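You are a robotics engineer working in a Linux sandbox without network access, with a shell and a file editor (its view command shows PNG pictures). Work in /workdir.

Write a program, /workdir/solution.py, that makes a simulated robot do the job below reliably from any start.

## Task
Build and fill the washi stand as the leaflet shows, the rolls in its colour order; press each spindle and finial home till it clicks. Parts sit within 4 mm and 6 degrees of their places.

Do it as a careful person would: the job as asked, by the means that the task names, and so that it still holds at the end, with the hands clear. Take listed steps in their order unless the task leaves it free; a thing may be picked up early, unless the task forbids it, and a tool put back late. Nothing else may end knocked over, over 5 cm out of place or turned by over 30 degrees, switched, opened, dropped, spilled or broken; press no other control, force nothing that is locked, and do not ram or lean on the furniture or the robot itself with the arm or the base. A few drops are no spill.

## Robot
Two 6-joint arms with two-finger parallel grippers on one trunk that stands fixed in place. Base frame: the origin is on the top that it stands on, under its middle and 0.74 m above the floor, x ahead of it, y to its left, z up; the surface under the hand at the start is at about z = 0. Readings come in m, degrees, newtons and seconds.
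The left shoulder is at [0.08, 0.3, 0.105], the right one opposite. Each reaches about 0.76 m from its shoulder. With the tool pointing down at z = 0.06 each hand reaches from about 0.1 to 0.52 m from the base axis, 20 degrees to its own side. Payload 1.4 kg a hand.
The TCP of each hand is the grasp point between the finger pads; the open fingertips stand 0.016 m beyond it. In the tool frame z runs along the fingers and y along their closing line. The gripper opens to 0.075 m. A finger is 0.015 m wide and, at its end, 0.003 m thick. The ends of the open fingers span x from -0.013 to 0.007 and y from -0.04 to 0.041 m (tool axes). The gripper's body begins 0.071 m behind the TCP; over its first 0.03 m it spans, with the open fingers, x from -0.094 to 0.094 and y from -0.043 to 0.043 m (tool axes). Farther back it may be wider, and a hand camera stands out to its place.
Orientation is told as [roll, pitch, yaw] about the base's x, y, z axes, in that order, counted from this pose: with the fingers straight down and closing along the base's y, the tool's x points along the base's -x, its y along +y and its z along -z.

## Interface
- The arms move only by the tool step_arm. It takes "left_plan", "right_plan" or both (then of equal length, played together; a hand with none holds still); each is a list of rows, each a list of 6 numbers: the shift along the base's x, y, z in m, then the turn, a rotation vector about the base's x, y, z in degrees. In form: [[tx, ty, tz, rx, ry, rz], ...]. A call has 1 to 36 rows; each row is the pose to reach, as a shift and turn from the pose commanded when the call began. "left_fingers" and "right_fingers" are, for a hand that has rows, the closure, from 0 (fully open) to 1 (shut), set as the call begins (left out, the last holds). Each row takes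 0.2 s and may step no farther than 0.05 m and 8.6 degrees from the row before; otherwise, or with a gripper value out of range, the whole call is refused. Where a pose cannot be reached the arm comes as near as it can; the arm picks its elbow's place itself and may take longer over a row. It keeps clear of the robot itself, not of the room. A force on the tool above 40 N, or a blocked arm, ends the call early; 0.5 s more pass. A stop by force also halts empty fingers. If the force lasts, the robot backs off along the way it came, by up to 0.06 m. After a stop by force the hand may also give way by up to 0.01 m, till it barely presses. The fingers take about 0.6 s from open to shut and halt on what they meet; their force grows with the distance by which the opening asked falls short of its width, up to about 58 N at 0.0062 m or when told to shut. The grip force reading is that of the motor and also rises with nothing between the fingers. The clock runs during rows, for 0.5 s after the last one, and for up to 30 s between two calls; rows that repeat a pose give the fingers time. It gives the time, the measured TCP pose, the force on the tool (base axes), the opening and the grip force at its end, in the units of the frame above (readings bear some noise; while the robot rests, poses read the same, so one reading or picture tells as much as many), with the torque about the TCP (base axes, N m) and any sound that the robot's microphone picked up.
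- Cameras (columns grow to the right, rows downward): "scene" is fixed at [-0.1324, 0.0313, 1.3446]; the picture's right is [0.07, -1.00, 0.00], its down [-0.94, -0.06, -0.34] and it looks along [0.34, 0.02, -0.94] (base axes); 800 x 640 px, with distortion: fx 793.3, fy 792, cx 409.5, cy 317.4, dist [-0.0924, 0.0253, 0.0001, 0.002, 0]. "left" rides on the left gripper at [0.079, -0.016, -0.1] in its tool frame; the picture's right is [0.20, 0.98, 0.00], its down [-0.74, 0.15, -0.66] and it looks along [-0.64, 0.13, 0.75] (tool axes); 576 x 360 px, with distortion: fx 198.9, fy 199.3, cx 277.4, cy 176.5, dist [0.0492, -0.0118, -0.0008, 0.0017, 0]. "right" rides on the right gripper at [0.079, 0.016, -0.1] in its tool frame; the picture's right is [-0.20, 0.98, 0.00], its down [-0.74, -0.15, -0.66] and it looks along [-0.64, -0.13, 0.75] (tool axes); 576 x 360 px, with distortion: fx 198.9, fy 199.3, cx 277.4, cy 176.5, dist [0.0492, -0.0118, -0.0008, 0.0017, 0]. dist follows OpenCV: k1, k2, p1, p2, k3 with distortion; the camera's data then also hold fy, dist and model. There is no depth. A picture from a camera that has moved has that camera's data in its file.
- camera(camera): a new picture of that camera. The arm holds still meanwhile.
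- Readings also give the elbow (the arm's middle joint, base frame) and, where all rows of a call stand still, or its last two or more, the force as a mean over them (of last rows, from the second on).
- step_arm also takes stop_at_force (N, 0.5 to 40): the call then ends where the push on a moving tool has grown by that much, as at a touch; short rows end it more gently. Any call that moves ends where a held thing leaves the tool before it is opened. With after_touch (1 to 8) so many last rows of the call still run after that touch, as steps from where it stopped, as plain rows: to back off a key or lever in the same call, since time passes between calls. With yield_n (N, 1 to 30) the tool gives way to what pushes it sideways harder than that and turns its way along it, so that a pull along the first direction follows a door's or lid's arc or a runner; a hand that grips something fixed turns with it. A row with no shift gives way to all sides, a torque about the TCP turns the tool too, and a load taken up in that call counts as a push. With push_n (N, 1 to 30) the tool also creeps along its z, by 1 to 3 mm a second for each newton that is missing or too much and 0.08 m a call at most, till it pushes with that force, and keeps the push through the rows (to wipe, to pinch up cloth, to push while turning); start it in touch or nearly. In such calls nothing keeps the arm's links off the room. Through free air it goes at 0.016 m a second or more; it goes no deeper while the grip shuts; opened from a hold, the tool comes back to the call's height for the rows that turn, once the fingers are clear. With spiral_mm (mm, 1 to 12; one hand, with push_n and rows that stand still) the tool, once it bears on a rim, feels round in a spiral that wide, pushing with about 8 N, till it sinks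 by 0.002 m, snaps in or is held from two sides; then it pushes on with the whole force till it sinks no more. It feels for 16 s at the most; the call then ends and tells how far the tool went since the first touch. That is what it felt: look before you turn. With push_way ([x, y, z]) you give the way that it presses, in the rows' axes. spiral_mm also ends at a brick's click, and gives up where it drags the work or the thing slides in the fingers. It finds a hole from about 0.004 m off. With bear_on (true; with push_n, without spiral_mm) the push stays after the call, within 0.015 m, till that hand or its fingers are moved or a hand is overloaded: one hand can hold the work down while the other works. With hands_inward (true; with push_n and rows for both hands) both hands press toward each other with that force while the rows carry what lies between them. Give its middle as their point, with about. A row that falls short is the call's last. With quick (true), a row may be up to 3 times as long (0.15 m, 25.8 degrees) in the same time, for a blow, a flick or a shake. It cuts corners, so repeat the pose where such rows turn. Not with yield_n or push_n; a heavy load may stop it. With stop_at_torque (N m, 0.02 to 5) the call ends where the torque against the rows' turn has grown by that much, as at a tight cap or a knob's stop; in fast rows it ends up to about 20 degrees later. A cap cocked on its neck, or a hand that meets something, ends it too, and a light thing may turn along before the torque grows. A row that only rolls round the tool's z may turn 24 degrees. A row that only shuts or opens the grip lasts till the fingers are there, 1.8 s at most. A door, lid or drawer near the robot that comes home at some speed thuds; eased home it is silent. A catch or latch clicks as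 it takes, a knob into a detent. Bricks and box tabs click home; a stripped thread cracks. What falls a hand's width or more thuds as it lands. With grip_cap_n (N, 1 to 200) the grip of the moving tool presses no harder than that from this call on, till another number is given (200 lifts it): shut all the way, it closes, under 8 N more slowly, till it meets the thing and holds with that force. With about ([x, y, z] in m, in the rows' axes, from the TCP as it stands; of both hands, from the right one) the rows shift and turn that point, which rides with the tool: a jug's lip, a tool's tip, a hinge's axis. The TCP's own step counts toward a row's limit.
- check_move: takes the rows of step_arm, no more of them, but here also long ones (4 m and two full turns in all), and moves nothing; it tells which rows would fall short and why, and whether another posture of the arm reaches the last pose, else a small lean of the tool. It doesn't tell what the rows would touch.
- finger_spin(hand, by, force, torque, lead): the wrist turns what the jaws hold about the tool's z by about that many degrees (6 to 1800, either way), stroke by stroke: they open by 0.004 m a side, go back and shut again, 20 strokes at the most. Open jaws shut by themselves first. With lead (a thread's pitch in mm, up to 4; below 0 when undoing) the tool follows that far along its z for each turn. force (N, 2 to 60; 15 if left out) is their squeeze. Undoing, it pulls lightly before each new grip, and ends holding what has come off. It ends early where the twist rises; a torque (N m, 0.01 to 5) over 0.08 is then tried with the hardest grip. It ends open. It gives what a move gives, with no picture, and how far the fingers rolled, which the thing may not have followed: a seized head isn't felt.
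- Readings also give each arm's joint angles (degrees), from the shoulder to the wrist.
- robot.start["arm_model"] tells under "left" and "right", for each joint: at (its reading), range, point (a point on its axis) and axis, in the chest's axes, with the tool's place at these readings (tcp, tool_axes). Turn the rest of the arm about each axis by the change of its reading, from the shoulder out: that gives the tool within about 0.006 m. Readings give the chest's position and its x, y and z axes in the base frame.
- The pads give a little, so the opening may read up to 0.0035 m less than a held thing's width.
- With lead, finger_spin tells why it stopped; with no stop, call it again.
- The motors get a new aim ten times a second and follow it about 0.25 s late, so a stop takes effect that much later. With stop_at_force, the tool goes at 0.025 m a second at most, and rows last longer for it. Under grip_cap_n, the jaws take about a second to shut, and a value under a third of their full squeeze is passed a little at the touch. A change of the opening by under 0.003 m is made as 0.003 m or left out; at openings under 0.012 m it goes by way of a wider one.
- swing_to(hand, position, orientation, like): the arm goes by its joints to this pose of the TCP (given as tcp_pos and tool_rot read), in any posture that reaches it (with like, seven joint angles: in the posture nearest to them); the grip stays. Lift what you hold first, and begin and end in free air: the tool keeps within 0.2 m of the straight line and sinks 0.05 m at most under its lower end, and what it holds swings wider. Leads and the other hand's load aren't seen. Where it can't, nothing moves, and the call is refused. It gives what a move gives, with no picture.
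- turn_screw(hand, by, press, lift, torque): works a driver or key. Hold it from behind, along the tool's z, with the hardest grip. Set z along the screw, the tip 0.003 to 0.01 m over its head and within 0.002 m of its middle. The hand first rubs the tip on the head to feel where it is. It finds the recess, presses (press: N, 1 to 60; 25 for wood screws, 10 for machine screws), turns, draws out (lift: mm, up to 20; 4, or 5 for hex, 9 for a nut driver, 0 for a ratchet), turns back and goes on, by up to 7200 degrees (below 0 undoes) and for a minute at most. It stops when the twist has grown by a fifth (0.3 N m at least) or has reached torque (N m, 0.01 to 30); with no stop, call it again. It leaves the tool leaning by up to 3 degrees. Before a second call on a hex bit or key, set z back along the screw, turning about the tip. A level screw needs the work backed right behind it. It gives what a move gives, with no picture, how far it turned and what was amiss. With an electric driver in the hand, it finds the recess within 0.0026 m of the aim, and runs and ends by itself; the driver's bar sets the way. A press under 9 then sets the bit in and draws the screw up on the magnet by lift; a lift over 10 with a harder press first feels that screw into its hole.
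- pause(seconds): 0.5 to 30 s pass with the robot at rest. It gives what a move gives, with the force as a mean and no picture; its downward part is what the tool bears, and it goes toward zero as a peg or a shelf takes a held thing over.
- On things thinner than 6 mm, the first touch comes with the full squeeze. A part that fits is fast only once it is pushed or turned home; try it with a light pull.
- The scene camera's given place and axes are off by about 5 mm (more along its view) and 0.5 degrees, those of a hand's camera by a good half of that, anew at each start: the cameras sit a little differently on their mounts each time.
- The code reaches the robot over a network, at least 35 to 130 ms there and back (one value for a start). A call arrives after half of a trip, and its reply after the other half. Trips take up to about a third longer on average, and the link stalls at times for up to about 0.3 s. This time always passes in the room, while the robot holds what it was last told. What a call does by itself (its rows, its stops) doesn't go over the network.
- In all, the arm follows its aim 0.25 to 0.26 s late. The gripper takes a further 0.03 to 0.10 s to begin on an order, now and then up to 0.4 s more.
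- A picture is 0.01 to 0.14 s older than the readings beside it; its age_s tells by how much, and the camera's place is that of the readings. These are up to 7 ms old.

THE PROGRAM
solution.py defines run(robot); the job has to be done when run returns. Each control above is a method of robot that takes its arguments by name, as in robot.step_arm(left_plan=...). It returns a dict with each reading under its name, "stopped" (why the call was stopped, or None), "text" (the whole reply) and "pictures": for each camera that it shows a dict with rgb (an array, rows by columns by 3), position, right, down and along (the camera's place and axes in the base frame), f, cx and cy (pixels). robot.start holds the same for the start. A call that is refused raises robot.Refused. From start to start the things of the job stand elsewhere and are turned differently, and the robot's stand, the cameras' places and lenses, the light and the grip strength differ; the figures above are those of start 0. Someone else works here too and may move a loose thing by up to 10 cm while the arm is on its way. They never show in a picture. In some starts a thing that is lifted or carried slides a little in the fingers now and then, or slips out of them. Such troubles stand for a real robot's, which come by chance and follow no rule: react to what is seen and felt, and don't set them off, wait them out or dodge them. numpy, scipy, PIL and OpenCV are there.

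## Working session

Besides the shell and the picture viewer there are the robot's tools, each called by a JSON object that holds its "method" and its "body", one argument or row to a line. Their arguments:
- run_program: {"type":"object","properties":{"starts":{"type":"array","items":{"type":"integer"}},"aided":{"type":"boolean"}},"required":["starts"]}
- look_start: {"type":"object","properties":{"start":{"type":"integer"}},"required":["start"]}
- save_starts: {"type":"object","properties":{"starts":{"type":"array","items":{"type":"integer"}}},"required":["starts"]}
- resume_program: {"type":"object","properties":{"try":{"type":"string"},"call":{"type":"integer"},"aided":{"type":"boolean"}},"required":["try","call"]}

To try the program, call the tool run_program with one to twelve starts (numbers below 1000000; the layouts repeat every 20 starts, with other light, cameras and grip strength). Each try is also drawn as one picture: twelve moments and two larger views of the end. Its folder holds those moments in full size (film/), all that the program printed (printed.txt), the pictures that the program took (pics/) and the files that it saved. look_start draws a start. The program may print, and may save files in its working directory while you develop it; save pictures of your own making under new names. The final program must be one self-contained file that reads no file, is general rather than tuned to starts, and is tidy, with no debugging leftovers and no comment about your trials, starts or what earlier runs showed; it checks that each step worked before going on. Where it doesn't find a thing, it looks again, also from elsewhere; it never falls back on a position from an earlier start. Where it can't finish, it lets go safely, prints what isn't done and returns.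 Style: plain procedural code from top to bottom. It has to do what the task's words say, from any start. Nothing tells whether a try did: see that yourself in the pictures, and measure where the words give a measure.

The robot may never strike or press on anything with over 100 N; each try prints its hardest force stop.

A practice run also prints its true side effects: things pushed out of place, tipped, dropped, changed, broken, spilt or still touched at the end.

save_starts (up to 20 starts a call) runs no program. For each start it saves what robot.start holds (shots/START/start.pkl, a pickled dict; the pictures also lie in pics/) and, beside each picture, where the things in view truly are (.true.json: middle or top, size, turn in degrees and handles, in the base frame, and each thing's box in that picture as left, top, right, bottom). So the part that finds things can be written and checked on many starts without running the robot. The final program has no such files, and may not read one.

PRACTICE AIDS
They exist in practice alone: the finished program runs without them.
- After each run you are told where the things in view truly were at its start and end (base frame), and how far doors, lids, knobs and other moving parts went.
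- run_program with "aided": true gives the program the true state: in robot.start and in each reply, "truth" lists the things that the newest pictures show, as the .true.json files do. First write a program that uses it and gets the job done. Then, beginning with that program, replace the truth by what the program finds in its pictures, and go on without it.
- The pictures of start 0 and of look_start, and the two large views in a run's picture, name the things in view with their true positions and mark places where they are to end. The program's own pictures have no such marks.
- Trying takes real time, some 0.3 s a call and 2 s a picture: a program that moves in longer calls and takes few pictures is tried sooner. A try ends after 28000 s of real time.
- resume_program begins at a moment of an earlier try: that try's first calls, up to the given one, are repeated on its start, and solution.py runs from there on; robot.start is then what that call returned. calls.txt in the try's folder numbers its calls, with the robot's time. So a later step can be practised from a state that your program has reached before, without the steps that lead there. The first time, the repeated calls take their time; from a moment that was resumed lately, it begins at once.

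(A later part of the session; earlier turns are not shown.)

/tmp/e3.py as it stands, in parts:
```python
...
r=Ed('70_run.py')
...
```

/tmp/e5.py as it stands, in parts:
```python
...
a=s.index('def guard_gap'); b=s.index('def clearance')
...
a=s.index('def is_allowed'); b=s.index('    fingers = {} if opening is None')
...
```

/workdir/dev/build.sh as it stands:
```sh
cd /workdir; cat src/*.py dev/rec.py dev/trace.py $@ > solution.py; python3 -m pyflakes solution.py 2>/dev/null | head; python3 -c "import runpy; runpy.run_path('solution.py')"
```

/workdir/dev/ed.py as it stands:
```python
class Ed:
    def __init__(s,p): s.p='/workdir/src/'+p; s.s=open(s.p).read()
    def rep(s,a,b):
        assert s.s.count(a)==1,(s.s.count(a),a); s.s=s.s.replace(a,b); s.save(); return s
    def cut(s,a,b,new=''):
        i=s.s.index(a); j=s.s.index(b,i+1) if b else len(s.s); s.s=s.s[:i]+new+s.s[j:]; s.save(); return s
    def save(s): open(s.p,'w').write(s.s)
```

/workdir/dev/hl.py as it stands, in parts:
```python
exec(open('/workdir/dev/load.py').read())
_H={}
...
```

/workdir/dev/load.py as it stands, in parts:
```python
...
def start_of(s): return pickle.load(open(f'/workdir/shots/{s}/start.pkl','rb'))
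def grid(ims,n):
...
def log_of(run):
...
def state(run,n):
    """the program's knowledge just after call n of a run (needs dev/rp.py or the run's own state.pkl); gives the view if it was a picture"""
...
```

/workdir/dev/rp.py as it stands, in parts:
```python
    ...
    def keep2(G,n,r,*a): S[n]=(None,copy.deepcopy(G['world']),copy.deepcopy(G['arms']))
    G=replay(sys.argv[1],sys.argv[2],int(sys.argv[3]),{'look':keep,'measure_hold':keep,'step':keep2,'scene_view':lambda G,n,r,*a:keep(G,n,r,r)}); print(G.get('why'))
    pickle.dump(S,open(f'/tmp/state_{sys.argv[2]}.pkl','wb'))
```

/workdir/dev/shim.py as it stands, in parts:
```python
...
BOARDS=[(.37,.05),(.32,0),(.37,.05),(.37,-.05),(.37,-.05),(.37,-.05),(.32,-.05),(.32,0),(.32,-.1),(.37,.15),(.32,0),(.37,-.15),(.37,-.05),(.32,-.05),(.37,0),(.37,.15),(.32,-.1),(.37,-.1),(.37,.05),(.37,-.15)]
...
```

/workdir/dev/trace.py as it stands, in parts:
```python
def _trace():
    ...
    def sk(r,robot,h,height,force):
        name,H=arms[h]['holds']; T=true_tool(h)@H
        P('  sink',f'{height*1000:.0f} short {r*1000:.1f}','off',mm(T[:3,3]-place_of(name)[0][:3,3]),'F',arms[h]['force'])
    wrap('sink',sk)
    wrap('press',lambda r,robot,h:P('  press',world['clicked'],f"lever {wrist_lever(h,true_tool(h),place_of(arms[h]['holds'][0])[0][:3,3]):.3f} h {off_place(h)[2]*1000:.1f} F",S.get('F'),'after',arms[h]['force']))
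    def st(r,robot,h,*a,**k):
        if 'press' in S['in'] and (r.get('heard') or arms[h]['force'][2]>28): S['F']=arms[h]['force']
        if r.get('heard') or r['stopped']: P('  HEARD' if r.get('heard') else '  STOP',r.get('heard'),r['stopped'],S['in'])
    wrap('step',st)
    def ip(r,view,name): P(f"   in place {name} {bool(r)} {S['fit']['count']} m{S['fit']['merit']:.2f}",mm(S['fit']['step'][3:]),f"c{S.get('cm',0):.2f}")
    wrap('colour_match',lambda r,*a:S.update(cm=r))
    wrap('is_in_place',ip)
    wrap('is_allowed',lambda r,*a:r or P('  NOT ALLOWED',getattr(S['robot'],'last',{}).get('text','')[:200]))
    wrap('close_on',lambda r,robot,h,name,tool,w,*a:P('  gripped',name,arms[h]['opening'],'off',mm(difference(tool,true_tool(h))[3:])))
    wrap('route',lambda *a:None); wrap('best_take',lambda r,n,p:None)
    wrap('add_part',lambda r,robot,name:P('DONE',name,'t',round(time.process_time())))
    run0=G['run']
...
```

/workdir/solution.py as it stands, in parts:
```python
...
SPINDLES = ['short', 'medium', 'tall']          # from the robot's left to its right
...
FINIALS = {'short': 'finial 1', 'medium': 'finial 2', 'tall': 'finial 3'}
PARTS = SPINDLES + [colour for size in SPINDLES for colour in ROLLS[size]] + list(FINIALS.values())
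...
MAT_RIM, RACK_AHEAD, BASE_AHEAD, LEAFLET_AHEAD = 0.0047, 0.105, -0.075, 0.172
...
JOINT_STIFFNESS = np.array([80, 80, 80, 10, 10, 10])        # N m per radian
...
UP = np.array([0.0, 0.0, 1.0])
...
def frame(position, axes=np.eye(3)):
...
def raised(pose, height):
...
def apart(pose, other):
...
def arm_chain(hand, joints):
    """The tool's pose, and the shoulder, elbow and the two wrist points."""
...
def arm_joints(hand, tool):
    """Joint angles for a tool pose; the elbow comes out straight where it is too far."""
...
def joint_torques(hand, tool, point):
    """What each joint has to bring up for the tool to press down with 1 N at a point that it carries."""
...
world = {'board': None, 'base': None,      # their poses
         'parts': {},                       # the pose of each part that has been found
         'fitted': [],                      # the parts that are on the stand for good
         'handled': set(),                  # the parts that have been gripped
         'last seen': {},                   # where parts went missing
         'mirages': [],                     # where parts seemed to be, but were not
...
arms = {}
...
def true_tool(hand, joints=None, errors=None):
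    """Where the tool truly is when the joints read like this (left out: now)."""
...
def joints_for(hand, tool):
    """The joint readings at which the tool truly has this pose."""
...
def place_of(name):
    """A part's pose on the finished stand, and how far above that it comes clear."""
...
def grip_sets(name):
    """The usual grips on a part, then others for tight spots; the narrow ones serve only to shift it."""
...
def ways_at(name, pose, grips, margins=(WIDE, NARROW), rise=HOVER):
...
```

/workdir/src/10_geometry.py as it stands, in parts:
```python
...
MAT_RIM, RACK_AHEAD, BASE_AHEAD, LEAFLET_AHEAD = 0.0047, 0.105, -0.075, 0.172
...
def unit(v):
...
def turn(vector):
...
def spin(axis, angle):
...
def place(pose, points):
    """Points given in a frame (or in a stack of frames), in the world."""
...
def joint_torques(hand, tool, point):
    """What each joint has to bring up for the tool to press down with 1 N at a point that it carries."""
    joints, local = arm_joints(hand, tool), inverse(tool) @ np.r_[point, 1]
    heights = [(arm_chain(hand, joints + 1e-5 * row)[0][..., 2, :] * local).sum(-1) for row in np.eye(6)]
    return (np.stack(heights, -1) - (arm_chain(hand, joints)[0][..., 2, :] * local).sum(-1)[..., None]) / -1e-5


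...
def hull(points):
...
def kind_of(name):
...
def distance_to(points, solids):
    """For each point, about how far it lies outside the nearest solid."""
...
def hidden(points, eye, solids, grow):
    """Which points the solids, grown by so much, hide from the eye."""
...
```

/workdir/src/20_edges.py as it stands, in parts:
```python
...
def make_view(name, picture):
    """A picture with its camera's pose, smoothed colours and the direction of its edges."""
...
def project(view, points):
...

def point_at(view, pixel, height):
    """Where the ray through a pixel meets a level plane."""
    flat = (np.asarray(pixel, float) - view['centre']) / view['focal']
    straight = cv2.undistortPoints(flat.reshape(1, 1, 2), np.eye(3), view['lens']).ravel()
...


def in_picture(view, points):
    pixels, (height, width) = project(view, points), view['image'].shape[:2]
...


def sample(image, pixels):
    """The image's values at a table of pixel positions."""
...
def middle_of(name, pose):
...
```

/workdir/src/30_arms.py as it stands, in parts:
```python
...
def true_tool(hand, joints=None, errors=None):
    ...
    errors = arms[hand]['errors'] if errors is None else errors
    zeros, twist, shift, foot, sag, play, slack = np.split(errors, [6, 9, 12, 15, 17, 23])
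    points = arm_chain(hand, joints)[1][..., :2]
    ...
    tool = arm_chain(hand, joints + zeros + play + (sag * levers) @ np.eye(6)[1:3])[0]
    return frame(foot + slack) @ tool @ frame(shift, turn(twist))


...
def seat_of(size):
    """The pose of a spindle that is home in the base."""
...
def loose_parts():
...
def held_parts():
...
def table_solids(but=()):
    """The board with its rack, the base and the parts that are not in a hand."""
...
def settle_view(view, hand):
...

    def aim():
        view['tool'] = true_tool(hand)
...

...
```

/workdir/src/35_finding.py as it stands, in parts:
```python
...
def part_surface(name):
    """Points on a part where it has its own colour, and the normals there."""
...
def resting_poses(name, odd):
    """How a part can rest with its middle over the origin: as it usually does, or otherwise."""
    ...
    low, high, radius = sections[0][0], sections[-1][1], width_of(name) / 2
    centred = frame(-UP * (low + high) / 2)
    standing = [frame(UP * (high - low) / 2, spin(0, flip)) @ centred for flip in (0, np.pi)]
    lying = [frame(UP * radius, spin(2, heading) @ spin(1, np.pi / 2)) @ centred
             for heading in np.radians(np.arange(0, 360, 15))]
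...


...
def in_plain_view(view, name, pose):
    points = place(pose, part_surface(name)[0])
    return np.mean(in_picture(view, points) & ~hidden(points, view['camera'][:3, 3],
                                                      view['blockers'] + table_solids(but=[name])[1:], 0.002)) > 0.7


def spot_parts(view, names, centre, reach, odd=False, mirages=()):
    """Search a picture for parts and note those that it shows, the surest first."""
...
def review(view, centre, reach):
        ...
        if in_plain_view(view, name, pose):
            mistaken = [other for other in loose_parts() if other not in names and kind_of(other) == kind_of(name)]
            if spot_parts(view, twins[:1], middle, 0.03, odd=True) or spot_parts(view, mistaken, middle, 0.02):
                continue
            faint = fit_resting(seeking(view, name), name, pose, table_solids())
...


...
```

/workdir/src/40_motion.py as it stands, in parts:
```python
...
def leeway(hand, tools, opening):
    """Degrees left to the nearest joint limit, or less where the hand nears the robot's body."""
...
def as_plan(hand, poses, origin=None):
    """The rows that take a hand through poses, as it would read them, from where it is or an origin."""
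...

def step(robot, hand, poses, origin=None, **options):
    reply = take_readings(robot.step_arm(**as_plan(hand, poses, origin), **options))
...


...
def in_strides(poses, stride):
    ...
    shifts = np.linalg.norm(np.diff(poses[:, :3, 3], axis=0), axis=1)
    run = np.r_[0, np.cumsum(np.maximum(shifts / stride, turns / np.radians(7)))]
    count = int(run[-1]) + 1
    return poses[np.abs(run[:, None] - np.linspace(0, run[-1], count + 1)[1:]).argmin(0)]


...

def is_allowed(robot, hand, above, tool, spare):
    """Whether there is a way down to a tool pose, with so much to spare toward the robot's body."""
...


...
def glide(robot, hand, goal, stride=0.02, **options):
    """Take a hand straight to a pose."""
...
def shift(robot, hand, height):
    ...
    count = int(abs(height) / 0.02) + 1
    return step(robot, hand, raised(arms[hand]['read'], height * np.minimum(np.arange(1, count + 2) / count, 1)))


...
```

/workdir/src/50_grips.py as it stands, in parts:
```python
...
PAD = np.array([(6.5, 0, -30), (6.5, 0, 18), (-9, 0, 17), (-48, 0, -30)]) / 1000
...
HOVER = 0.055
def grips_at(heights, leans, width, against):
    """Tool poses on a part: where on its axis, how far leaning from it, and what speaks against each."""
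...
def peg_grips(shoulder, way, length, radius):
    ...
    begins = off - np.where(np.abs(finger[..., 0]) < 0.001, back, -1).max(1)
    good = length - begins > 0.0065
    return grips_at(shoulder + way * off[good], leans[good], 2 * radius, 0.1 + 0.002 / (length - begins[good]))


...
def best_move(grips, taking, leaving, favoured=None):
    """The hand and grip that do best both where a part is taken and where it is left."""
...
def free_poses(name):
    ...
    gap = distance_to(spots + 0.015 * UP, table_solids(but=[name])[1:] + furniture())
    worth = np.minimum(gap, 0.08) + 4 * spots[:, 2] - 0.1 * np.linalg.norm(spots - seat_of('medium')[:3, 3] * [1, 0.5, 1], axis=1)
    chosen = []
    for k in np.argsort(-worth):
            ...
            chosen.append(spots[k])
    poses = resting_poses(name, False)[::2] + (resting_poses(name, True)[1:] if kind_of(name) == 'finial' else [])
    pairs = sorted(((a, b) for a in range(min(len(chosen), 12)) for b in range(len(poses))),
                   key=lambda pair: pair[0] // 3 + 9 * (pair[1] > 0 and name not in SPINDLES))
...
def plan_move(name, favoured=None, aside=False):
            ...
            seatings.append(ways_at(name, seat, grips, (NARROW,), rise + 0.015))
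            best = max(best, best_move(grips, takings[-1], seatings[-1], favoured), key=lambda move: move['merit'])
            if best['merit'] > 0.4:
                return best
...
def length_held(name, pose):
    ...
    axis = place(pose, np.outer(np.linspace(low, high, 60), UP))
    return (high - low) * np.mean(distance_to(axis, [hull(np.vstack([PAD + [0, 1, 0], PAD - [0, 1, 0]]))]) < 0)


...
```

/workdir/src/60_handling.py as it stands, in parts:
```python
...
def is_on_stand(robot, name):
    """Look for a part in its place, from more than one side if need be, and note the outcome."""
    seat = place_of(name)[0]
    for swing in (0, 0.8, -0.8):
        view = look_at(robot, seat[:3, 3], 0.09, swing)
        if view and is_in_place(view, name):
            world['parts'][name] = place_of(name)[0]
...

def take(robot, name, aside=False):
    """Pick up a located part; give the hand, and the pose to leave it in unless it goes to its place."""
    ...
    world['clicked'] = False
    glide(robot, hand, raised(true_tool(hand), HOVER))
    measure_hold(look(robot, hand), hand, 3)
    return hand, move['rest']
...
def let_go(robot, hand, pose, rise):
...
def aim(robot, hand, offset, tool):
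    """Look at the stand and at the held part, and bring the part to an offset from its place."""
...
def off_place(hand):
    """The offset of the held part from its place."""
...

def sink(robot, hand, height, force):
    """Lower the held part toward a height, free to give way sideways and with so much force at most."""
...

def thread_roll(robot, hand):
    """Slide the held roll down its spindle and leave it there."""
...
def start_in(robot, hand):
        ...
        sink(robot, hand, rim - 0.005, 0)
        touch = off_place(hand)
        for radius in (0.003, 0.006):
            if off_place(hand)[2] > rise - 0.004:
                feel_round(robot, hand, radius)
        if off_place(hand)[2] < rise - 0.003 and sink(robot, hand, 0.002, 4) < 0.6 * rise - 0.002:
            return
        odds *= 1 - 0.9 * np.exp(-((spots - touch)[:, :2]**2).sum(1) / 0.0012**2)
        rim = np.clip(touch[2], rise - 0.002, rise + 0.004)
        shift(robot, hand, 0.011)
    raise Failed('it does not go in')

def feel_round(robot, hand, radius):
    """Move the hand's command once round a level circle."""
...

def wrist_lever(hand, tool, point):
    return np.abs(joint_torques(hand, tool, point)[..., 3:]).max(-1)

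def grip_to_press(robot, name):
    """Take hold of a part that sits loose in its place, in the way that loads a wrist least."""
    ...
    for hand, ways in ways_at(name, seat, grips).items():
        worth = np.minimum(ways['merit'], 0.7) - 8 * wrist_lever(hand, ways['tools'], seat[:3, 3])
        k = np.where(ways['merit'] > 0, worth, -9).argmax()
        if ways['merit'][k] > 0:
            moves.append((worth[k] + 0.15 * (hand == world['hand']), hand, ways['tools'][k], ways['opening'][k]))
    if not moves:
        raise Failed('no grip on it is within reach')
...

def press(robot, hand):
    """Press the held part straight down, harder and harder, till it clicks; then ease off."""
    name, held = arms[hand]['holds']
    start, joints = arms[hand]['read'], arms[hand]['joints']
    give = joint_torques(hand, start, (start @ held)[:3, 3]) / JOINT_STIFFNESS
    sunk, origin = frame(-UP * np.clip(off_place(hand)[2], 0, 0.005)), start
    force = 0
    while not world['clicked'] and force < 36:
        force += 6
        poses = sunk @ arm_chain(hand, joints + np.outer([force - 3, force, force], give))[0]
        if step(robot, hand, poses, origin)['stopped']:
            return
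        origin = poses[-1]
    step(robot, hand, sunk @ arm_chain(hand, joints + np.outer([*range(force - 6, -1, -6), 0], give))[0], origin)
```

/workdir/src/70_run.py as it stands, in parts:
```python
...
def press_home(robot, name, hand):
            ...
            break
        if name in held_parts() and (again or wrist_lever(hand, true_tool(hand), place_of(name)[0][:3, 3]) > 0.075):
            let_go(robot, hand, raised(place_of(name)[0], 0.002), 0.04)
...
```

```bash
cd /workdir && python3 - <<'E'
exec(open('dev/ed.py').read())
Ed('40_motion.py').rep('''def is_allowed(robot''','''def is_in_reach(robot, hand, poses, origin):
    """Whether a hand that was last sent to the origin can be sent all the way through these poses."""
    return 'fall short' not in robot.check_move(**as_plan(hand, poses, origin))['text']


def is_allowed(robot''')
e=Ed('60_handling.py')
e.cut('def sink(robot','def thread_roll','''def pressing(hand, tool, point, force):
    """Where to send a hand that is held up in a pose for its soft joints to press down at a point."""
    give = joint_torques(hand, tool, point) / JOINT_STIFFNESS
    return arm_chain(hand, arm_joints(hand, tool) + np.asarray(force)[..., None] * give)[0]


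def sink(robot, hand, height, force):
    """Lower the held part toward a height, with so much force at most; tell how far it falls short."""
    start = arms[hand]['read']
    give = joint_torques(hand, start, (start @ arms[hand]['holds'][1])[:3, 3]) / JOINT_STIFFNESS
    depth = off_place(hand)[2] - height
    path = joints_for(hand, raised(true_tool(hand), -np.linspace(0, depth, int(abs(depth) / 0.006) + 2)[1:]))
    poses = arm_chain(hand, path[[*range(len(path)), -1]])[0]
    stopped, origin = step(robot, hand, poses)['stopped'], poses[-1]
    for push in range(2, force + 1, 2):
        poses = arm_chain(hand, path[[-1, -1]] + push * give)[0]
        if stopped or off_place(hand)[2] < height + 0.002 or not is_in_reach(robot, hand, poses, origin):
            break
        stopped, origin = step(robot, hand, poses, origin)['stopped'], poses[-1]
    short = off_place(hand)[2] - height
    if not stopped and apart(origin, arms[hand]['read']) > 0.012:
        # Ease off, or the arm would spring down when the fingers open.
        step(robot, hand, np.linspace(origin, arms[hand]['read'], 5)[1:], origin)
    return short


''')
e.rep('''        touch = off_place(hand)
        for radius in (0.003, 0.006):
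            if off_place(hand)[2] > rise - 0.004:
                feel_round(robot, hand, radius)
        if off_place(hand)[2] < rise - 0.003 and sink(robot, hand, 0.002, 4) < 0.6 * rise - 0.002:
            return
        odds *= 1 - 0.9 * np.exp(-((spots - touch)[:, :2]**2).sum(1) / 0.0012**2)
        rim = np.clip(touch[2], rise - 0.002, rise + 0.004)
''','''        touch = off_place(hand)
        rim = np.clip(touch[2], rise - 0.002, rise + 0.004)
        entered = max(rise, rim - 0.001) - 0.003
        for radius in (0.003, 0.006):
            if off_place(hand)[2] > entered - 0.001:
                feel_round(robot, hand, radius)
        if off_place(hand)[2] < entered and sink(robot, hand, 0.002, 4) < 0.6 * rise - 0.002:
            return
        odds *= 1 - 0.9 * np.exp(-((spots - touch)[:, :2]**2).sum(1) / 0.0012**2)
''')
e.cut('def wrist_lever','def grip_to_press','''def strain(hand, tool, point):
    """How ill a tool pose suits pressing at a point: the wrist's lever, plus any want of room."""
    lever = np.abs(joint_torques(hand, tool, point)[..., 3:]).max(-1)
    return lever + 0.01 * np.maximum(6 - leeway(hand, pressing(hand, tool, point, 30), 0.03), 0)


''')
e.rep("8 * wrist_lever(hand","8 * strain(hand")
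e.cut('def press(robot',None,'''def press(robot, hand):
    """Press the held part straight down, harder and harder, till it clicks; then ease off."""
    start = origin = arms[hand]['read']
    point = (start @ arms[hand]['holds'][1])[:3, 3]
    sunk, force = frame(-UP * np.clip(off_place(hand)[2], 0, 0.005)), 0
    while not world['clicked'] and force < 36:
        poses = sunk @ pressing(hand, start, point, [force + 3, force + 6, force + 6])
        if not is_in_reach(robot, hand, poses, origin):
            break
        if step(robot, hand, poses, origin)['stopped']:
            return
        force, origin = force + 6, poses[-1]
    step(robot, hand, sunk @ pressing(hand, start, point, [*range(force - 6, -1, -6), 0]), origin)


''')
e=Ed('70_run.py')
e.rep("wrist_lever(hand, true","strain(hand, true")
e.rep('''        press(robot, hand)
    if not''','''        press(robot, hand)
        if not world['clicked']:
            world['bad grips'].append((hand, true_tool(hand)))
    if not''')
E
sed -i 's/wrist_lever/strain/' dev/trace.py
export OMP_NUM_THREADS=1 OPENBLAS_NUM_THREADS=1
python3 dev/rp.py runs/026_start136/solution.py 026_start136 36
cat > /tmp/t.py <<'E'
exec(open('dev/load.py').read())
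state('026_start136',35)
world['parts']['tall']=place_of('tall')[0]
print('now',strain('right',true_tool('right'),place_of('tall')[0][:3,3]))
arms['right']['holds']=None
for bx,by in sorted(set(BOARDS)):
  world['board']=frame([bx,by,0]); world['base']=world['board']@frame([BASE_AHEAD,0,0]); out=[]
  for name in SPINDLES+list(FINIALS.values()):
    world['parts']={n:place_of(n)[0] for n in PARTS[:PARTS.index(name)+1]}
    seat, grips, moves = place_of(name)[0], grip_sets(name)[0], []
    for hand, ways in ways_at(name, seat, grips).items():
        s=strain(hand, ways['tools'], seat[:3, 3]); lev=np.abs(joint_torques(hand, ways['tools'], seat[:3,3])[..., 3:]).max(-1)
        worth = np.minimum(ways['merit'], 0.7) - 8 * s
        k = np.where(ways['merit'] > 0, worth, -9).argmax()
        if ways['merit'][k]>0: moves.append((round(worth[k],2),hand[0],round(ways['merit'][k],2),round(s[k],3),round(lev[k],3)))
    out.append(' '.join(map(str,max(moves)[1:])))
  print(bx,by,' | '.join(out))
E
python3 /tmp/t.py
```

```text
end
now 0.182453485890661
0.32 -0.1 r 1.05 0.003 0.003 | r 1.05 0.003 0.003 | r 1.04 0.003 0.003 | r 1.04 0.003 0.003 | r 1.04 0.003 0.003 | r 0.55 0.003 0.003
0.32 -0.05 r 1.05 0.003 0.003 | r 1.05 0.003 0.003 | r 1.04 0.003 0.003 | r 1.03 0.003 0.003 | r 1.04 0.003 0.003 | r 0.61 0.003 0.003
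0.32 0 r 0.94 0.003 0.003 | r 1.05 0.003 0.003 | r 1.04 0.003 0.003 | l 1.05 0.003 0.003 | r 0.92 0.003 0.003 | r 0.61 0.003 0.003
0.37 -0.15 r 1.05 0.003 0.003 | r 1.05 0.003 0.003 | r 1.04 0.003 0.003 | r 1.04 0.003 0.003 | r 1.04 0.003 0.003 | r 0.6 0.003 0.003
0.37 -0.1 r 1.05 0.003 0.003 | r 1.05 0.003 0.003 | r 1.04 0.003 0.003 | r 1.04 0.003 0.003 | r 1.04 0.003 0.003 | r 0.62 0.003 0.003
0.37 -0.05 r 1.04 0.003 0.003 | r 1.05 0.003 0.003 | r 1.04 0.003 0.003 | r 0.78 0.003 0.003 | r 0.97 0.003 0.003 | r 0.6 0.003 0.003
0.37 0 l 1.06 0.003 0.003 | r 1.04 0.003 0.003 | r 1.04 0.003 0.003 | l 1.04 0.003 0.003 | r 0.71 0.003 0.003 | r 0.96 0.026 0.026
0.37 0.05 l 1.06 0.003 0.003 | r 0.72 0.003 0.003 | r 1.04 0.003 0.003 | l 1.05 0.003 0.003 | l 0.97 0.003 0.003 | r 0.83 0.026 0.026
0.37 0.15 l 1.06 0.003 0.003 | l 1.05 0.003 0.003 | l 1.04 0.003 0.003 | l 1.05 0.003 0.003 | l 1.04 0.003 0.003 | l 0.95 0.026 0.026
```

```bash
cd /workdir && cat > solution.py <<'E'
def run(robot):
    def say(tag, r): print(tag, r['right_tcp_pos'], r['right_width'], r['right_grasp_force'], r['right_wrist_force'], r['stopped'])
    say('start', robot.start)
    say('firm', robot.step_arm(right_plan=[[0]*6]*2, right_fingers=1, grip_cap_n=18))
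    for k in range(6):
        say('up', robot.step_arm(right_plan=[[0,0,0.004*(1+k//2),0,0,0]]*2))
    robot.camera(camera='right')
E
```

```text
(no output)
```

{"method": "resume_program", "body": {
  "try": "026_start136",
  "call": 376
}}

```text
start 136: the program ran to its end; ended at 601 s after 8 calls; force stops 0; side effects: washi black is still touched; picture: runs/027_start136/film.png
truly, at the start (base frame, m): pink washi roll middle [0.364, -0.186, 0.015], turned -105.0 degrees; red washi roll middle [0.145, -0.042, 0.012], turned 133.0 degrees; orange washi roll middle [0.113, -0.19, 0.008], turned -66.0 degrees; yellow washi roll middle [0.152, 0.115, 0.013], turned 69.0 degrees; green washi roll middle [0.451, -0.294, 0.015], turned -77.0 degrees; teal washi roll middle [0.334, -0.028, 0.015], turned -26.0 degrees; blue washi roll middle [0.374, 0.257, 0.011], turned -58.0 degrees; purple washi roll middle [0.214, -0.424, 0.015], turned -78.0 degrees; black washi roll middle [0.036, -0.175, 0.008], turned -8.0 degrees; white washi roll middle [0.334, 0.107, 0.015], turned -163.0 degrees; short beech spindle middle [0.464, -0.062, 0.02], turned 180.0 degrees; walnut finial middle [0.448, 0.253, 0.015], turned -73.0 degrees; medium beech spindle middle [0.394, 0.089, 0.02], turned 171.0 degrees; walnut finial middle [0.292, -0.489, 0.012], turned -148.0 degrees; tall beech spindle middle [0.425, -0.1, 0.06], turned 90.0 degrees; walnut finial middle [0.357, 0.04, 0.019], turned 11.0 degrees
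truly, at the end (base frame, m): pink washi roll middle [0.267, -0.006, 0.037], turned 101.0 degrees; red washi roll middle [0.266, -0.006, 0.052], turned -64.0 degrees; orange washi roll middle [0.271, -0.081, 0.037], turned 88.0 degrees; yellow washi roll middle [0.271, -0.081, 0.052], turned 21.0 degrees; green washi roll middle [0.272, -0.083, 0.067], turned -38.0 degrees; teal washi roll middle [0.274, -0.162, 0.037], turned 6.0 degrees; blue washi roll middle [0.274, -0.16, 0.052], turned -57.0 degrees; purple washi roll middle [0.274, -0.161, 0.067], turned 57.0 degrees; black washi roll middle [0.033, -0.173, 0.047], turned -4.0 degrees; white washi roll middle [0.334, 0.107, 0.015], turned -163.0 degrees; short beech spindle middle [0.268, -0.005, 0.044], turned 106.0 degrees; walnut finial middle [0.448, 0.253, 0.015], turned -73.0 degrees; medium beech spindle middle [0.271, -0.083, 0.051], turned 66.0 degrees; walnut finial middle [0.292, -0.489, 0.012], turned -148.0 degrees; tall beech spindle middle [0.275, -0.161, 0.066], turned 90.0 degrees; walnut finial middle [0.357, 0.04, 0.019], turned 11.0 degrees
start [0.0177, -0.1549, 0.0243] 0.0094 26.4 [0.0, -0.2, 0.8] None
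firm [0.0177, -0.1549, 0.0243] 0.0094 25.7 [0.6, 1.2, 0.5] None
up [0.0185, -0.1565, 0.0269] 0.0094 26.0 [-1.2, -1.4, -0.4] None
up [0.0186, -0.1567, 0.0305] 0.0094 26.1 [0.6, -0.5, -0.9] None
up [0.0187, -0.1567, 0.0389] 0.0094 25.8 [0.0, -0.3, -0.5] None
up [0.0187, -0.1567, 0.0439] 0.0094 25.8 [0.2, -1.4, -4.4] None
up [0.019, -0.1574, 0.0497] 0.0102 30.7 [0.2, 0.4, -11.6] None
up [0.0176, -0.1539, 0.0726] 0.0083 13.6 [-1.4, 1.1, 0.1] None
```

```bash
cd /workdir && export OMP_NUM_THREADS=1 OPENBLAS_NUM_THREADS=1 && ls runs/027_start136/pics runs/027_start136/film | head -30; python3 - <<'E'
exec(open('dev/load.py').read())
L=log_of('026_start136')
ims=[L[n][2]['pictures'][L[n][1]['camera']]['rgb'] for n in (365,368,372)]
ims.append(cv2.imread(sorted(glob.glob('runs/027_start136/pics/*right.png'))[-1])[:,:,::-1])
cv2.imwrite('/tmp/a.png',grid(ims,2))
E
```

```text
runs/027_start136/film:
00_0s.png
01_42s.png
02_65s.png
03_89s.png
04_118s.png
05_155s.png
06_203s.png
07_252s.png
08_326s.png
09_408s.png
10_503s.png
11_601s.png

runs/027_start136/pics:
429_right.json
429_right.png
```

View /tmp/a.png

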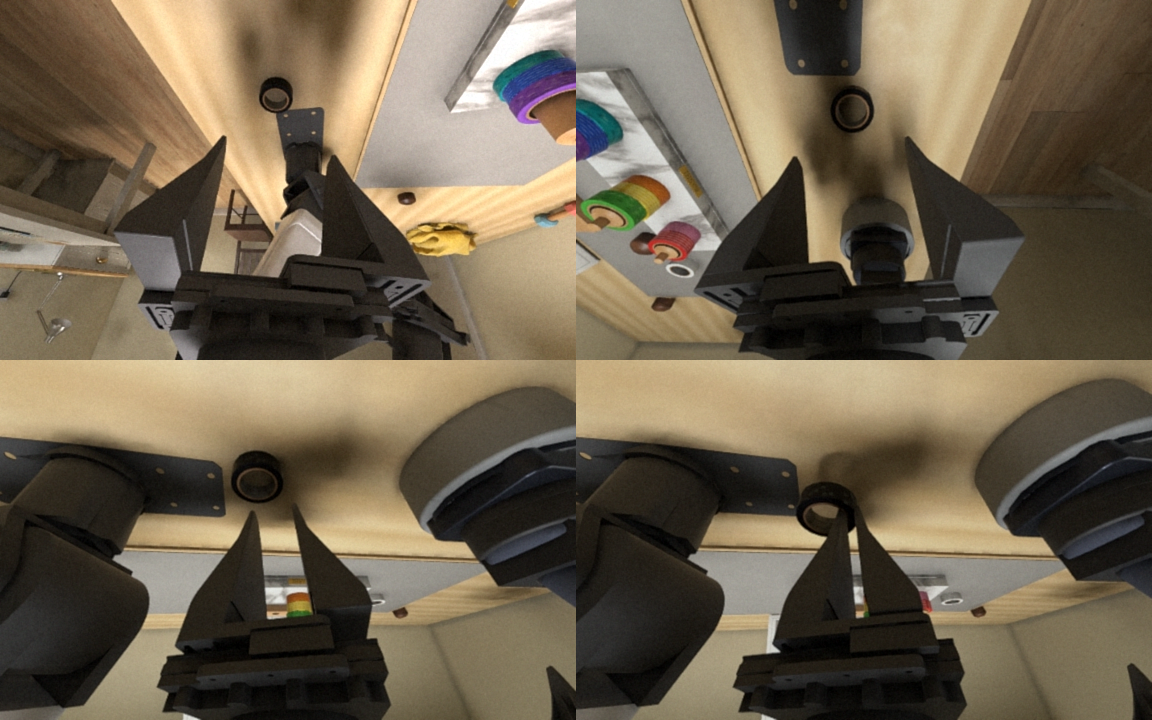

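```bash
cd /workdir && cat > solution.py <<'E'
def run(robot):
    def say(tag, r): print(tag, r['right_tcp_pos'], r['right_width'], r['right_grasp_force'], r['right_wrist_force'], r['stopped'], 'short' in r['text'])
    say('start', robot.start)
    say('out', robot.step_arm(right_plan=[[-0.009,0.014,0.005,0,0,0]]*2))
    for k in range(6):
        say('up', robot.step_arm(right_plan=[[0,0,0.004*(1+k//2),0,0,0]]*2))
E
```

```text
(no output)
```

{"method": "resume_program", "body": {
  "try": "026_start136",
  "call": 376
}}

```text
start 136: the program ran to its end; ended at 600 s after 7 calls; force stops 0; side effects: washi black is still touched; picture: runs/028_start136/film.png
truly, at the start (base frame, m): pink washi roll middle [0.364, -0.186, 0.015], turned -105.0 degrees; red washi roll middle [0.145, -0.042, 0.012], turned 133.0 degrees; orange washi roll middle [0.113, -0.19, 0.008], turned -66.0 degrees; yellow washi roll middle [0.152, 0.115, 0.013], turned 69.0 degrees; green washi roll middle [0.451, -0.294, 0.015], turned -77.0 degrees; teal washi roll middle [0.334, -0.028, 0.015], turned -26.0 degrees; blue washi roll middle [0.374, 0.257, 0.011], turned -58.0 degrees; purple washi roll middle [0.214, -0.424, 0.015], turned -78.0 degrees; black washi roll middle [0.036, -0.175, 0.008], turned -8.0 degrees; white washi roll middle [0.334, 0.107, 0.015], turned -163.0 degrees; short beech spindle middle [0.464, -0.062, 0.02], turned 180.0 degrees; walnut finial middle [0.448, 0.253, 0.015], turned -73.0 degrees; medium beech spindle middle [0.394, 0.089, 0.02], turned 171.0 degrees; walnut finial middle [0.292, -0.489, 0.012], turned -148.0 degrees; tall beech spindle middle [0.425, -0.1, 0.06], turned 90.0 degrees; walnut finial middle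 [0.357, 0.04, 0.019], turned 11.0 degrees
truly, at the end (base frame, m): pink washi roll middle [0.267, -0.006, 0.037], turned 101.0 degrees; red washi roll middle [0.266, -0.006, 0.052], turned -64.0 degrees; orange washi roll middle [0.271, -0.081, 0.037], turned 88.0 degrees; yellow washi roll middle [0.271, -0.081, 0.052], turned 21.0 degrees; green washi roll middle [0.272, -0.083, 0.067], turned -38.0 degrees; teal washi roll middle [0.274, -0.162, 0.037], turned 6.0 degrees; blue washi roll middle [0.274, -0.16, 0.052], turned -57.0 degrees; purple washi roll middle [0.274, -0.161, 0.067], turned 57.0 degrees; black washi roll middle [0.025, -0.161, 0.06], turned -9.0 degrees; white washi roll middle [0.334, 0.107, 0.015], turned -163.0 degrees; short beech spindle middle [0.268, -0.005, 0.044], turned 106.0 degrees; walnut finial middle [0.448, 0.253, 0.015], turned -73.0 degrees; medium beech spindle middle [0.271, -0.083, 0.051], turned 66.0 degrees; walnut finial middle [0.292, -0.489, 0.012], turned -148.0 degrees; tall beech spindle middle [0.275, -0.161, 0.066], turned 90.0 degrees; walnut finial middle [0.357, 0.04, 0.019], turned 11.0 degrees
start [0.0177, -0.1549, 0.0243] 0.0094 26.4 [0.0, -0.2, 0.8] None False
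out [0.0102, -0.1431, 0.0277] 0.0094 25.7 [0.9, -0.8, 0.5] None False
up [0.0098, -0.1419, 0.0317] 0.0094 26.0 [-1.0, -0.3, -0.4] None False
up [0.0101, -0.1428, 0.0353] 0.0094 26.1 [0.9, 0.6, -0.9] None False
up [0.0096, -0.1423, 0.0439] 0.0094 25.7 [1.5, 0.8, -1.4] None False
up [0.0093, -0.1427, 0.0519] 0.0094 25.5 [0.4, 0.7, -0.4] None False
up [0.0092, -0.1419, 0.0641] 0.0094 26.1 [1.1, 0.5, -0.6] None False
up [0.0096, -0.1421, 0.0762] 0.0094 25.3 [0.4, 0.3, -0.4] None False
```

```bash
cd /workdir && python3 - <<'E'
exec(open('dev/ed.py').read())
e=Ed('60_handling.py')
e.rep('''def take(robot, name''','''def off_feet(spot):
    """The level shift that takes a part at this spot far enough from the arms' feet to be lifted."""
    out = spot * [1, 1, 0] - [0.064, np.sign(spot[1]) * np.clip(abs(spot[1]), 0.222, 0.378), 0]
    return unit(out) * max(0.073 - np.linalg.norm(out), 0)


def take(robot, name''')
e.rep('''    glide(robot, hand, raised(true_tool(hand), HOVER))
    measure_hold''','''    away = off_feet(middle_of(name, found['pose']))
    if away.any():
        glide(robot, hand, frame(away + 0.005 * UP) @ true_tool(hand))
    glide(robot, hand, raised(true_tool(hand), HOVER))
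    measure_hold''')
E
cat src/*.py > /tmp/all.py; python3 -m pyflakes /tmp/all.py; python3 - <<'E'
import ast,re
s=open('/tmp/all.py').read(); t=ast.parse(s)
names=[n.name for n in t.body if isinstance(n,(ast.FunctionDef,ast.ClassDef))]
for n in t.body:
    if isinstance(n,ast.Assign):
        names+=[x.id for tg in n.targets for x in ast.walk(tg) if isinstance(x,ast.Name)]
print('unused',[n for n in names if len(re.findall(r'\b'+n+r'\b',s))<2])
top=set(names)
for f in t.body:
    if isinstance(f,ast.FunctionDef):
        loc={x.id for x in ast.walk(f) if isinstance(x,ast.Name) and isinstance(x.ctx,ast.Store)}|{a.arg for a in f.args.args}|{x.name for x in ast.walk(f) if isinstance(x,ast.FunctionDef) and x is not f}
        if loc&top: print('shadow',f.name,loc&top)
        used={x.id for x in ast.walk(f) if isinstance(x,ast.Name) and isinstance(x.ctx,ast.Load)}
        un=[v for v in loc if v not in used and v!='_']
        if un: print('unused local',f.name,un)
for i,l in enumerate(s.split('\n'),1):
    if len(l)>110: print(i,len(l),l.strip()[:60])
print([k for k in ['world','arms']], sorted(set(re.findall(r"world\['([\w ]+)'\]",s))))
E
python3 -m pycodestyle --max-line-length=110 /tmp/all.py 2>&1 | head -5
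```

```text
unused ['point_at']
shadow nudge {'step'}
shadow fit {'step'}
shadow true_tool {'shift'}
shadow settle_view {'step', 'aim'}
shadow resting_poses {'centred'}
shadow in_strides {'run'}
170 111 return (np.stack(heights, -1) - (arm_chain(hand, joints)[0][
926 116 view['blockers'] + table_solids(but=[name])[1:], 0.002)) > 0
961 115 mistaken = [other for other in loose_parts() if other not in
962 111 if spot_parts(view, twins[:1], middle, 0.03, odd=True) or sp
1307 113 return step(robot, hand, raised(arms[hand]['read'], height *
1363 111 return grips_at(shoulder + way * off[good], leans[good], 2 *
1456 130 worth = np.minimum(gap, 0.08) + 4 * spots[:, 2] - 0.1 * np.l
1461 114 poses = resting_poses(name, False)[::2] + (resting_poses(nam
1481 115 best = max(best, best_move(grips, takings[-1], seatings[-1],
1509 111 return (high - low) * np.mean(distance_to(axis, [hull(np.vst
1885 113 moves.append((worth[k] + 0.15 * (hand == world['hand']), han
1924 111 if name in held_parts() and (again or strain(hand, true_tool
['world', 'arms'] ['bad grips', 'base', 'board', 'clicked', 'fitted', 'grey', 'hand', 'handled', 'last seen', 'mirages', 'parts', 'scene camera']
python3.13: No module named pycodestyle
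python3.13: No module named pyflakes
```

```bash
cd /workdir && python3 - <<'E'
exec(open('dev/ed.py').read())
e=Ed('10_geometry.py')
e.rep('''    heights = [(arm_chain(hand, joints + 1e-5 * row)[0][..., 2, :] * local).sum(-1) for row in np.eye(6)]
    return (np.stack(heights, -1) - (arm_chain(hand, joints)[0][..., 2, :] * local).sum(-1)[..., None]) / -1e-5
''','''    heights = np.stack([(arm_chain(hand, joints + 1e-5 * row)[0][..., 2, :] * local).sum(-1)
                        for row in np.eye(7, 6, -1)], -1)
    return (heights[..., :1] - heights[..., 1:]) / 1e-5
''')
e=Ed('20_edges.py')
e.cut('def point_at','def in_picture')
e=Ed('30_arms.py')
e.rep("zeros, twist, shift, foot, sag","zeros, twist, offset, foot, sag").rep("frame(shift, turn(twist))","frame(offset, turn(twist))")
e.s=e.s.replace('def aim():','def place_camera():').replace('    aim()','    place_camera()'); e.save()
e=Ed('35_finding.py')
e.rep("    centred = frame(-UP * (low + high) / 2)","    middle = frame(-UP * (low + high) / 2)").rep("spin(0, flip)) @ centred","spin(0, flip)) @ middle").rep("spin(1, np.pi / 2)) @ centred","spin(1, np.pi / 2)) @ middle")
e.rep('''    points = place(pose, part_surface(name)[0])
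    return np.mean(in_picture(view, points) & ~hidden(points, view['camera'][:3, 3],
                                                      view['blockers'] + table_solids(but=[name])[1:], 0.002)) > 0.7
''','''    points, solids = place(pose, part_surface(name)[0]), view['blockers'] + table_solids(but=[name])[1:]
    return np.mean(in_picture(view, points) & ~hidden(points, view['camera'][:3, 3], solids, 0.002)) > 0.7
''')
e.rep('''            mistaken = [other for other in loose_parts() if other not in names and kind_of(other) == kind_of(name)]
            if spot_parts(view, twins[:1], middle, 0.03, odd=True) or spot_parts(view, mistaken, middle, 0.02):
''','''            mistaken = [other for other in loose_parts()
                        if other not in names and kind_of(other) == kind_of(name)]
            if (spot_parts(view, twins[:1], middle, 0.03, odd=True)
                    or spot_parts(view, mistaken, middle, 0.02)):
''')
e=Ed('40_motion.py')
e.s=e.s.replace('def step(robot','def send(robot'); e.save()
e.rep('''    run = np.r_[0, np.cumsum(np.maximum(shifts / stride, turns / np.radians(7)))]
    count = int(run[-1]) + 1
    return poses[np.abs(run[:, None] - np.linspace(0, run[-1], count + 1)[1:]).argmin(0)]
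''','''    gone = np.r_[0, np.cumsum(np.maximum(shifts / stride, turns / np.radians(7)))]
    count = int(gone[-1]) + 1
    return poses[np.abs(gone[:, None] - np.linspace(0, gone[-1], count + 1)[1:]).argmin(0)]
''')
e.rep('''    return step(robot, hand, raised(arms[hand]['read'], height * np.minimum(np.arange(1, count + 2) / count, 1)))
''','''    shares = np.minimum(np.arange(1, count + 2) / count, 1)
    return step(robot, hand, raised(arms[hand]['read'], height * shares))
''')
e=Ed('50_grips.py')
e.rep('''    good = length - begins > 0.0065
    return grips_at(shoulder + way * off[good], leans[good], 2 * radius, 0.1 + 0.002 / (length - begins[good]))
''','''    covered = length - begins
    good = covered > 0.0065
    return grips_at(shoulder + way * off[good], leans[good], 2 * radius, 0.1 + 0.002 / covered[good])
''')
e.rep('''    worth = np.minimum(gap, 0.08) + 4 * spots[:, 2] - 0.1 * np.linalg.norm(spots - seat_of('medium')[:3, 3] * [1, 0.5, 1], axis=1)
''','''    far = np.linalg.norm(spots - seat_of('medium')[:3, 3] * [1, 0.5, 1], axis=1)
    worth = np.minimum(gap, 0.08) + 4 * spots[:, 2] - 0.1 * far
''')
e.rep('''    poses = resting_poses(name, False)[::2] + (resting_poses(name, True)[1:] if kind_of(name) == 'finial' else [])
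''','''    poses = resting_poses(name, False)[::2]
    if kind_of(name) == 'finial':
        poses += resting_poses(name, True)[1:]
''')
e.rep('''            best = max(best, best_move(grips, takings[-1], seatings[-1], favoured), key=lambda move: move['merit'])
''','''            move = best_move(grips, takings[-1], seatings[-1], favoured)
            best = move if move['merit'] > best['merit'] else best
''')
e.rep('''    return (high - low) * np.mean(distance_to(axis, [hull(np.vstack([PAD + [0, 1, 0], PAD - [0, 1, 0]]))]) < 0)
''','''    between_pads = hull(np.vstack([PAD + [0, 1, 0], PAD - [0, 1, 0]]))
    return (high - low) * np.mean(distance_to(axis, [between_pads]) < 0)
''')
e=Ed('60_handling.py')
e.rep('''            moves.append((worth[k] + 0.15 * (hand == world['hand']), hand, ways['tools'][k], ways['opening'][k]))
''','''            bonus = 0.15 * (hand == world['hand'])
            moves.append((worth[k] + bonus, hand, ways['tools'][k], ways['opening'][k]))
''')
e=Ed('70_run.py')
e.rep('''        if name in held_parts() and (again or strain(hand, true_tool(hand), place_of(name)[0][:3, 3]) > 0.075):
            let_go(robot, hand, raised(place_of(name)[0], 0.002), 0.04)
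''','''        seat = place_of(name)[0]
        if name in held_parts() and (again or strain(hand, true_tool(hand), seat[:3, 3]) > 0.075):
            let_go(robot, hand, raised(seat, 0.002), 0.04)
''')
import glob,re
for f in sorted(glob.glob('src/*.py')):
    s=open(f).read()
    s=re.sub(r'(?<![\w.])step\(robot','send(robot',s)
    s=s.strip('\n')+'\n'+('' if f.endswith('70_run.py') else '\n\n')
    open(f,'w').write(s)
E
sed -i "s/wrap('step',st)/wrap('send',st)/" dev/trace.py; sed -i "s/'step':keep2/'send':keep2/" dev/rp.py
cat > dev/lint.py <<'E'
import ast,re,symtable,builtins,sys
s=open(sys.argv[1]).read(); t=ast.parse(s)
names=[n.name for n in t.body if isinstance(n,(ast.FunctionDef,ast.ClassDef))]
for n in ast.walk(ast.Module([n for n in t.body if not isinstance(n,(ast.FunctionDef,ast.ClassDef))],[])):
    if isinstance(n,ast.Assign): names+=[x.id for tg in n.targets for x in ast.walk(tg) if isinstance(x,ast.Name) and isinstance(x.ctx,ast.Store)]
print('unused',[n for n in names if len(re.findall(r'\b'+n+r'\b',s))<2], 'dups',[n for n in set(names) if names.count(n)>1])
top=set(names)|{'cv2','np','ConvexHull','Rotation'}
def walk(tb):
    for y in tb.get_symbols():
        if y.is_global() and y.is_referenced() and y.get_name() not in top and not hasattr(builtins,y.get_name()): print('undefined',tb.get_name(),y.get_name())
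    for c in tb.get_children(): walk(c)
for c in symtable.symtable(s,'x','exec').get_children(): walk(c)
for f in t.body:
    if isinstance(f,ast.FunctionDef):
        loc={x.id for x in ast.walk(f) if isinstance(x,ast.Name) and isinstance(x.ctx,ast.Store)}|{a.arg for a in f.args.args}|{x.name for x in ast.walk(f) if isinstance(x,ast.FunctionDef) and x is not f}
        if loc&top: print('shadow',f.name,loc&top)
        used={x.id for x in ast.walk(f) if isinstance(x,ast.Name) and isinstance(x.ctx,ast.Load)}
        un=[v for v in loc if v not in used and v!='_']
        if un: print('unused local',f.name,un)
for i,l in enumerate(s.split('\n'),1):
    if len(l)>110 or l!=l.rstrip(): print(i,len(l),l.strip()[:60])
print('blank runs',len(re.findall(r'\n{4,}',s)),'lines',s.count('\n'))
E
cat src/*.py > /tmp/all.py; python3 dev/lint.py /tmp/all.py; grep -n "#" /tmp/all.py | grep -v -- "-----" | cut -c1-150; export OMP_NUM_THREADS=1; python3 - <<'E'
import runpy,numpy as np,glob
A=runpy.run_path('/tmp/all.py'); B=runpy.run_path('/workdir/runs/026_start136/solution.py')
T=A['arm_chain']('right',np.radians([[10,5,100,60,10,20],[30,15,90,60,-10,20]]))[0]
p=T[0,:3,3]-[0.01,0,0.05]
print(np.abs(A['joint_torques']('right',T,p)-B['joint_torques']('right',T,p)).max(), np.abs(A['joint_torques']('right',T[0],p)-B['joint_torques']('right',T[0],p)).max())
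E
```

```text
unused [] dups []
blank runs 0 lines 2022
16:SPINDLES = ['short', 'medium', 'tall']          # from the robot's left to its right
17:ROLLS = {'short': ['pink', 'red'],              # the leaflet's colour order, bottom first
33:# Each part is turned about its z axis.  Sections: (from z, to z, radius there, radius there).
48:JOINT_STIFFNESS = np.array([80, 80, 80, 10, 10, 10])        # N m per radian
52:# A finger's outline as its camera sees it, in the tool frame with y counted from the pad.
181:# A solid is ('hull', planes) or ('turned', pose, sections, bore radius).
248:        # Along each ray: where it enters and leaves a section's slab, and where it cuts deepest.
279:# An outline is an array of rows: a point on an edge, the step to the next such point, and
280:# the way into the wood.  The longer that last is, up to 1, the more the edge is sought as a
281:# border of wood rather than as any change of colour.
461:        # New tries scatter least in the directions that shift the picture most.
524:world = {'board': None, 'base': None,      # their poses
525:         'parts': {},                       # the pose of each part that has been found
526:         'fitted': [],                      # the parts that are on the stand for good
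527:         'handled': set(),                  # the parts that have been gripped
528:         'last seen': {},                   # where parts went missing
529:         'mirages': [],                     # where parts seemed to be, but were not
530:         'bad grips': [],                   # hands and tool poses that did not get hold of a part
531:         'clicked': False,                  # whether the part in hand has clicked
532:         'hand': None,                      # the hand that worked last
533:         'grey': {}}                        # the mat's colour to each camera
536:# An arm's errors: joint zeros, tool turn and shift, foot shift and sag, which stay, and the
537:# play of the joints and the tool, which changes with every move.
710:# Each material against the grey mat: log red/green, log blue/green, and how dark and how
711:# bright it may be beside its surroundings.
763:        if name in SPINDLES:                    # beech is redder than the table, unless overexposed
800:    shaded = sample(seeking(view, 'shade')['alike'], pixels)    # white turns greyish in a shadow
878:        points = np.vstack([points, middle])    # only a roll that hangs on a spindle has a thing in it
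882:        sure = False                            # the rack itself looks like a spindle lying on it
1336:PINCH = np.array([-0.003, 0, 0.0117])           # the point of the tool that goes on a part's axis
1339:WIDE, NARROW = 0.016, 0.008                     # how much wider than a part the fingers open
1579:    if kind_of(name) == 'finial':               # they are all alike, so the nearest one gets the name
1821:        # Ease off, or the arm would spring down when the fingers open.
1952:    if other == 'tall':                         # the spindles may go in in any order
0.0 0.0
```

```bash
cd /workdir && export OMP_NUM_THREADS=1 && python3 - <<'E'
exec(open('dev/load.py').read())
ims=[]
for s in range(20):
    st=start_of(s); v=make_view('scene',st['pictures']['scene']); bx,by=BOARDS[s]
    u,w=np.meshgrid(np.linspace(0.24,-0.24,300),np.linspace(1,0,190))
    P=np.dstack([bx+LEAFLET_AHEAD+0.141*w,by+u,0.27*w])
    ims.append(np.clip(sample(st['pictures']['scene']['rgb'].astype(np.float32),project(v,P)),0,255).astype(np.uint8))
cv2.imwrite('/tmp/a.png',grid(ims,5))
E
```

```text
(no output)
```

View /tmp/a.png

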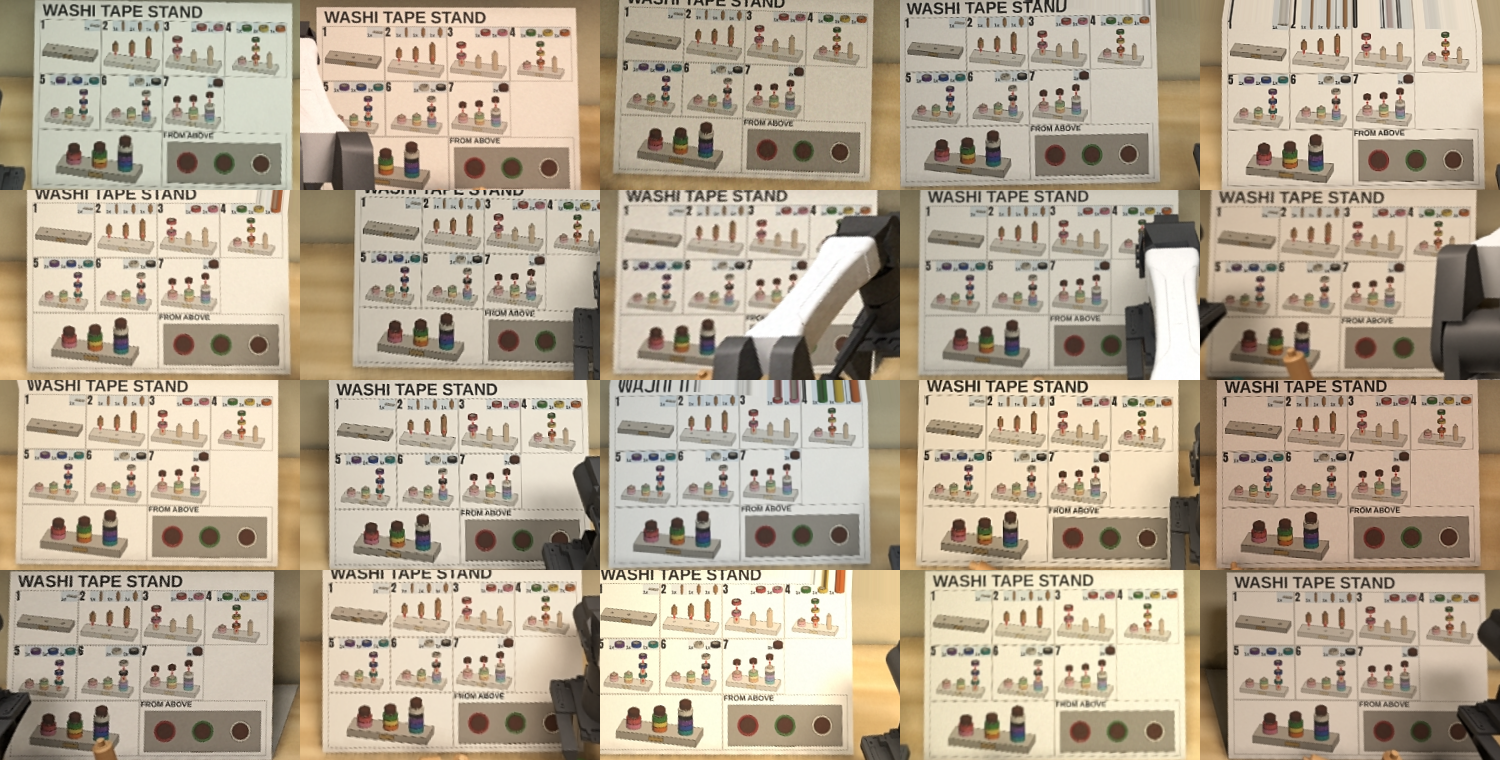

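```bash
cd /workdir && cp -r src dev/bak/src_029 && bash dev/build.sh
```

```text
(no output)
```

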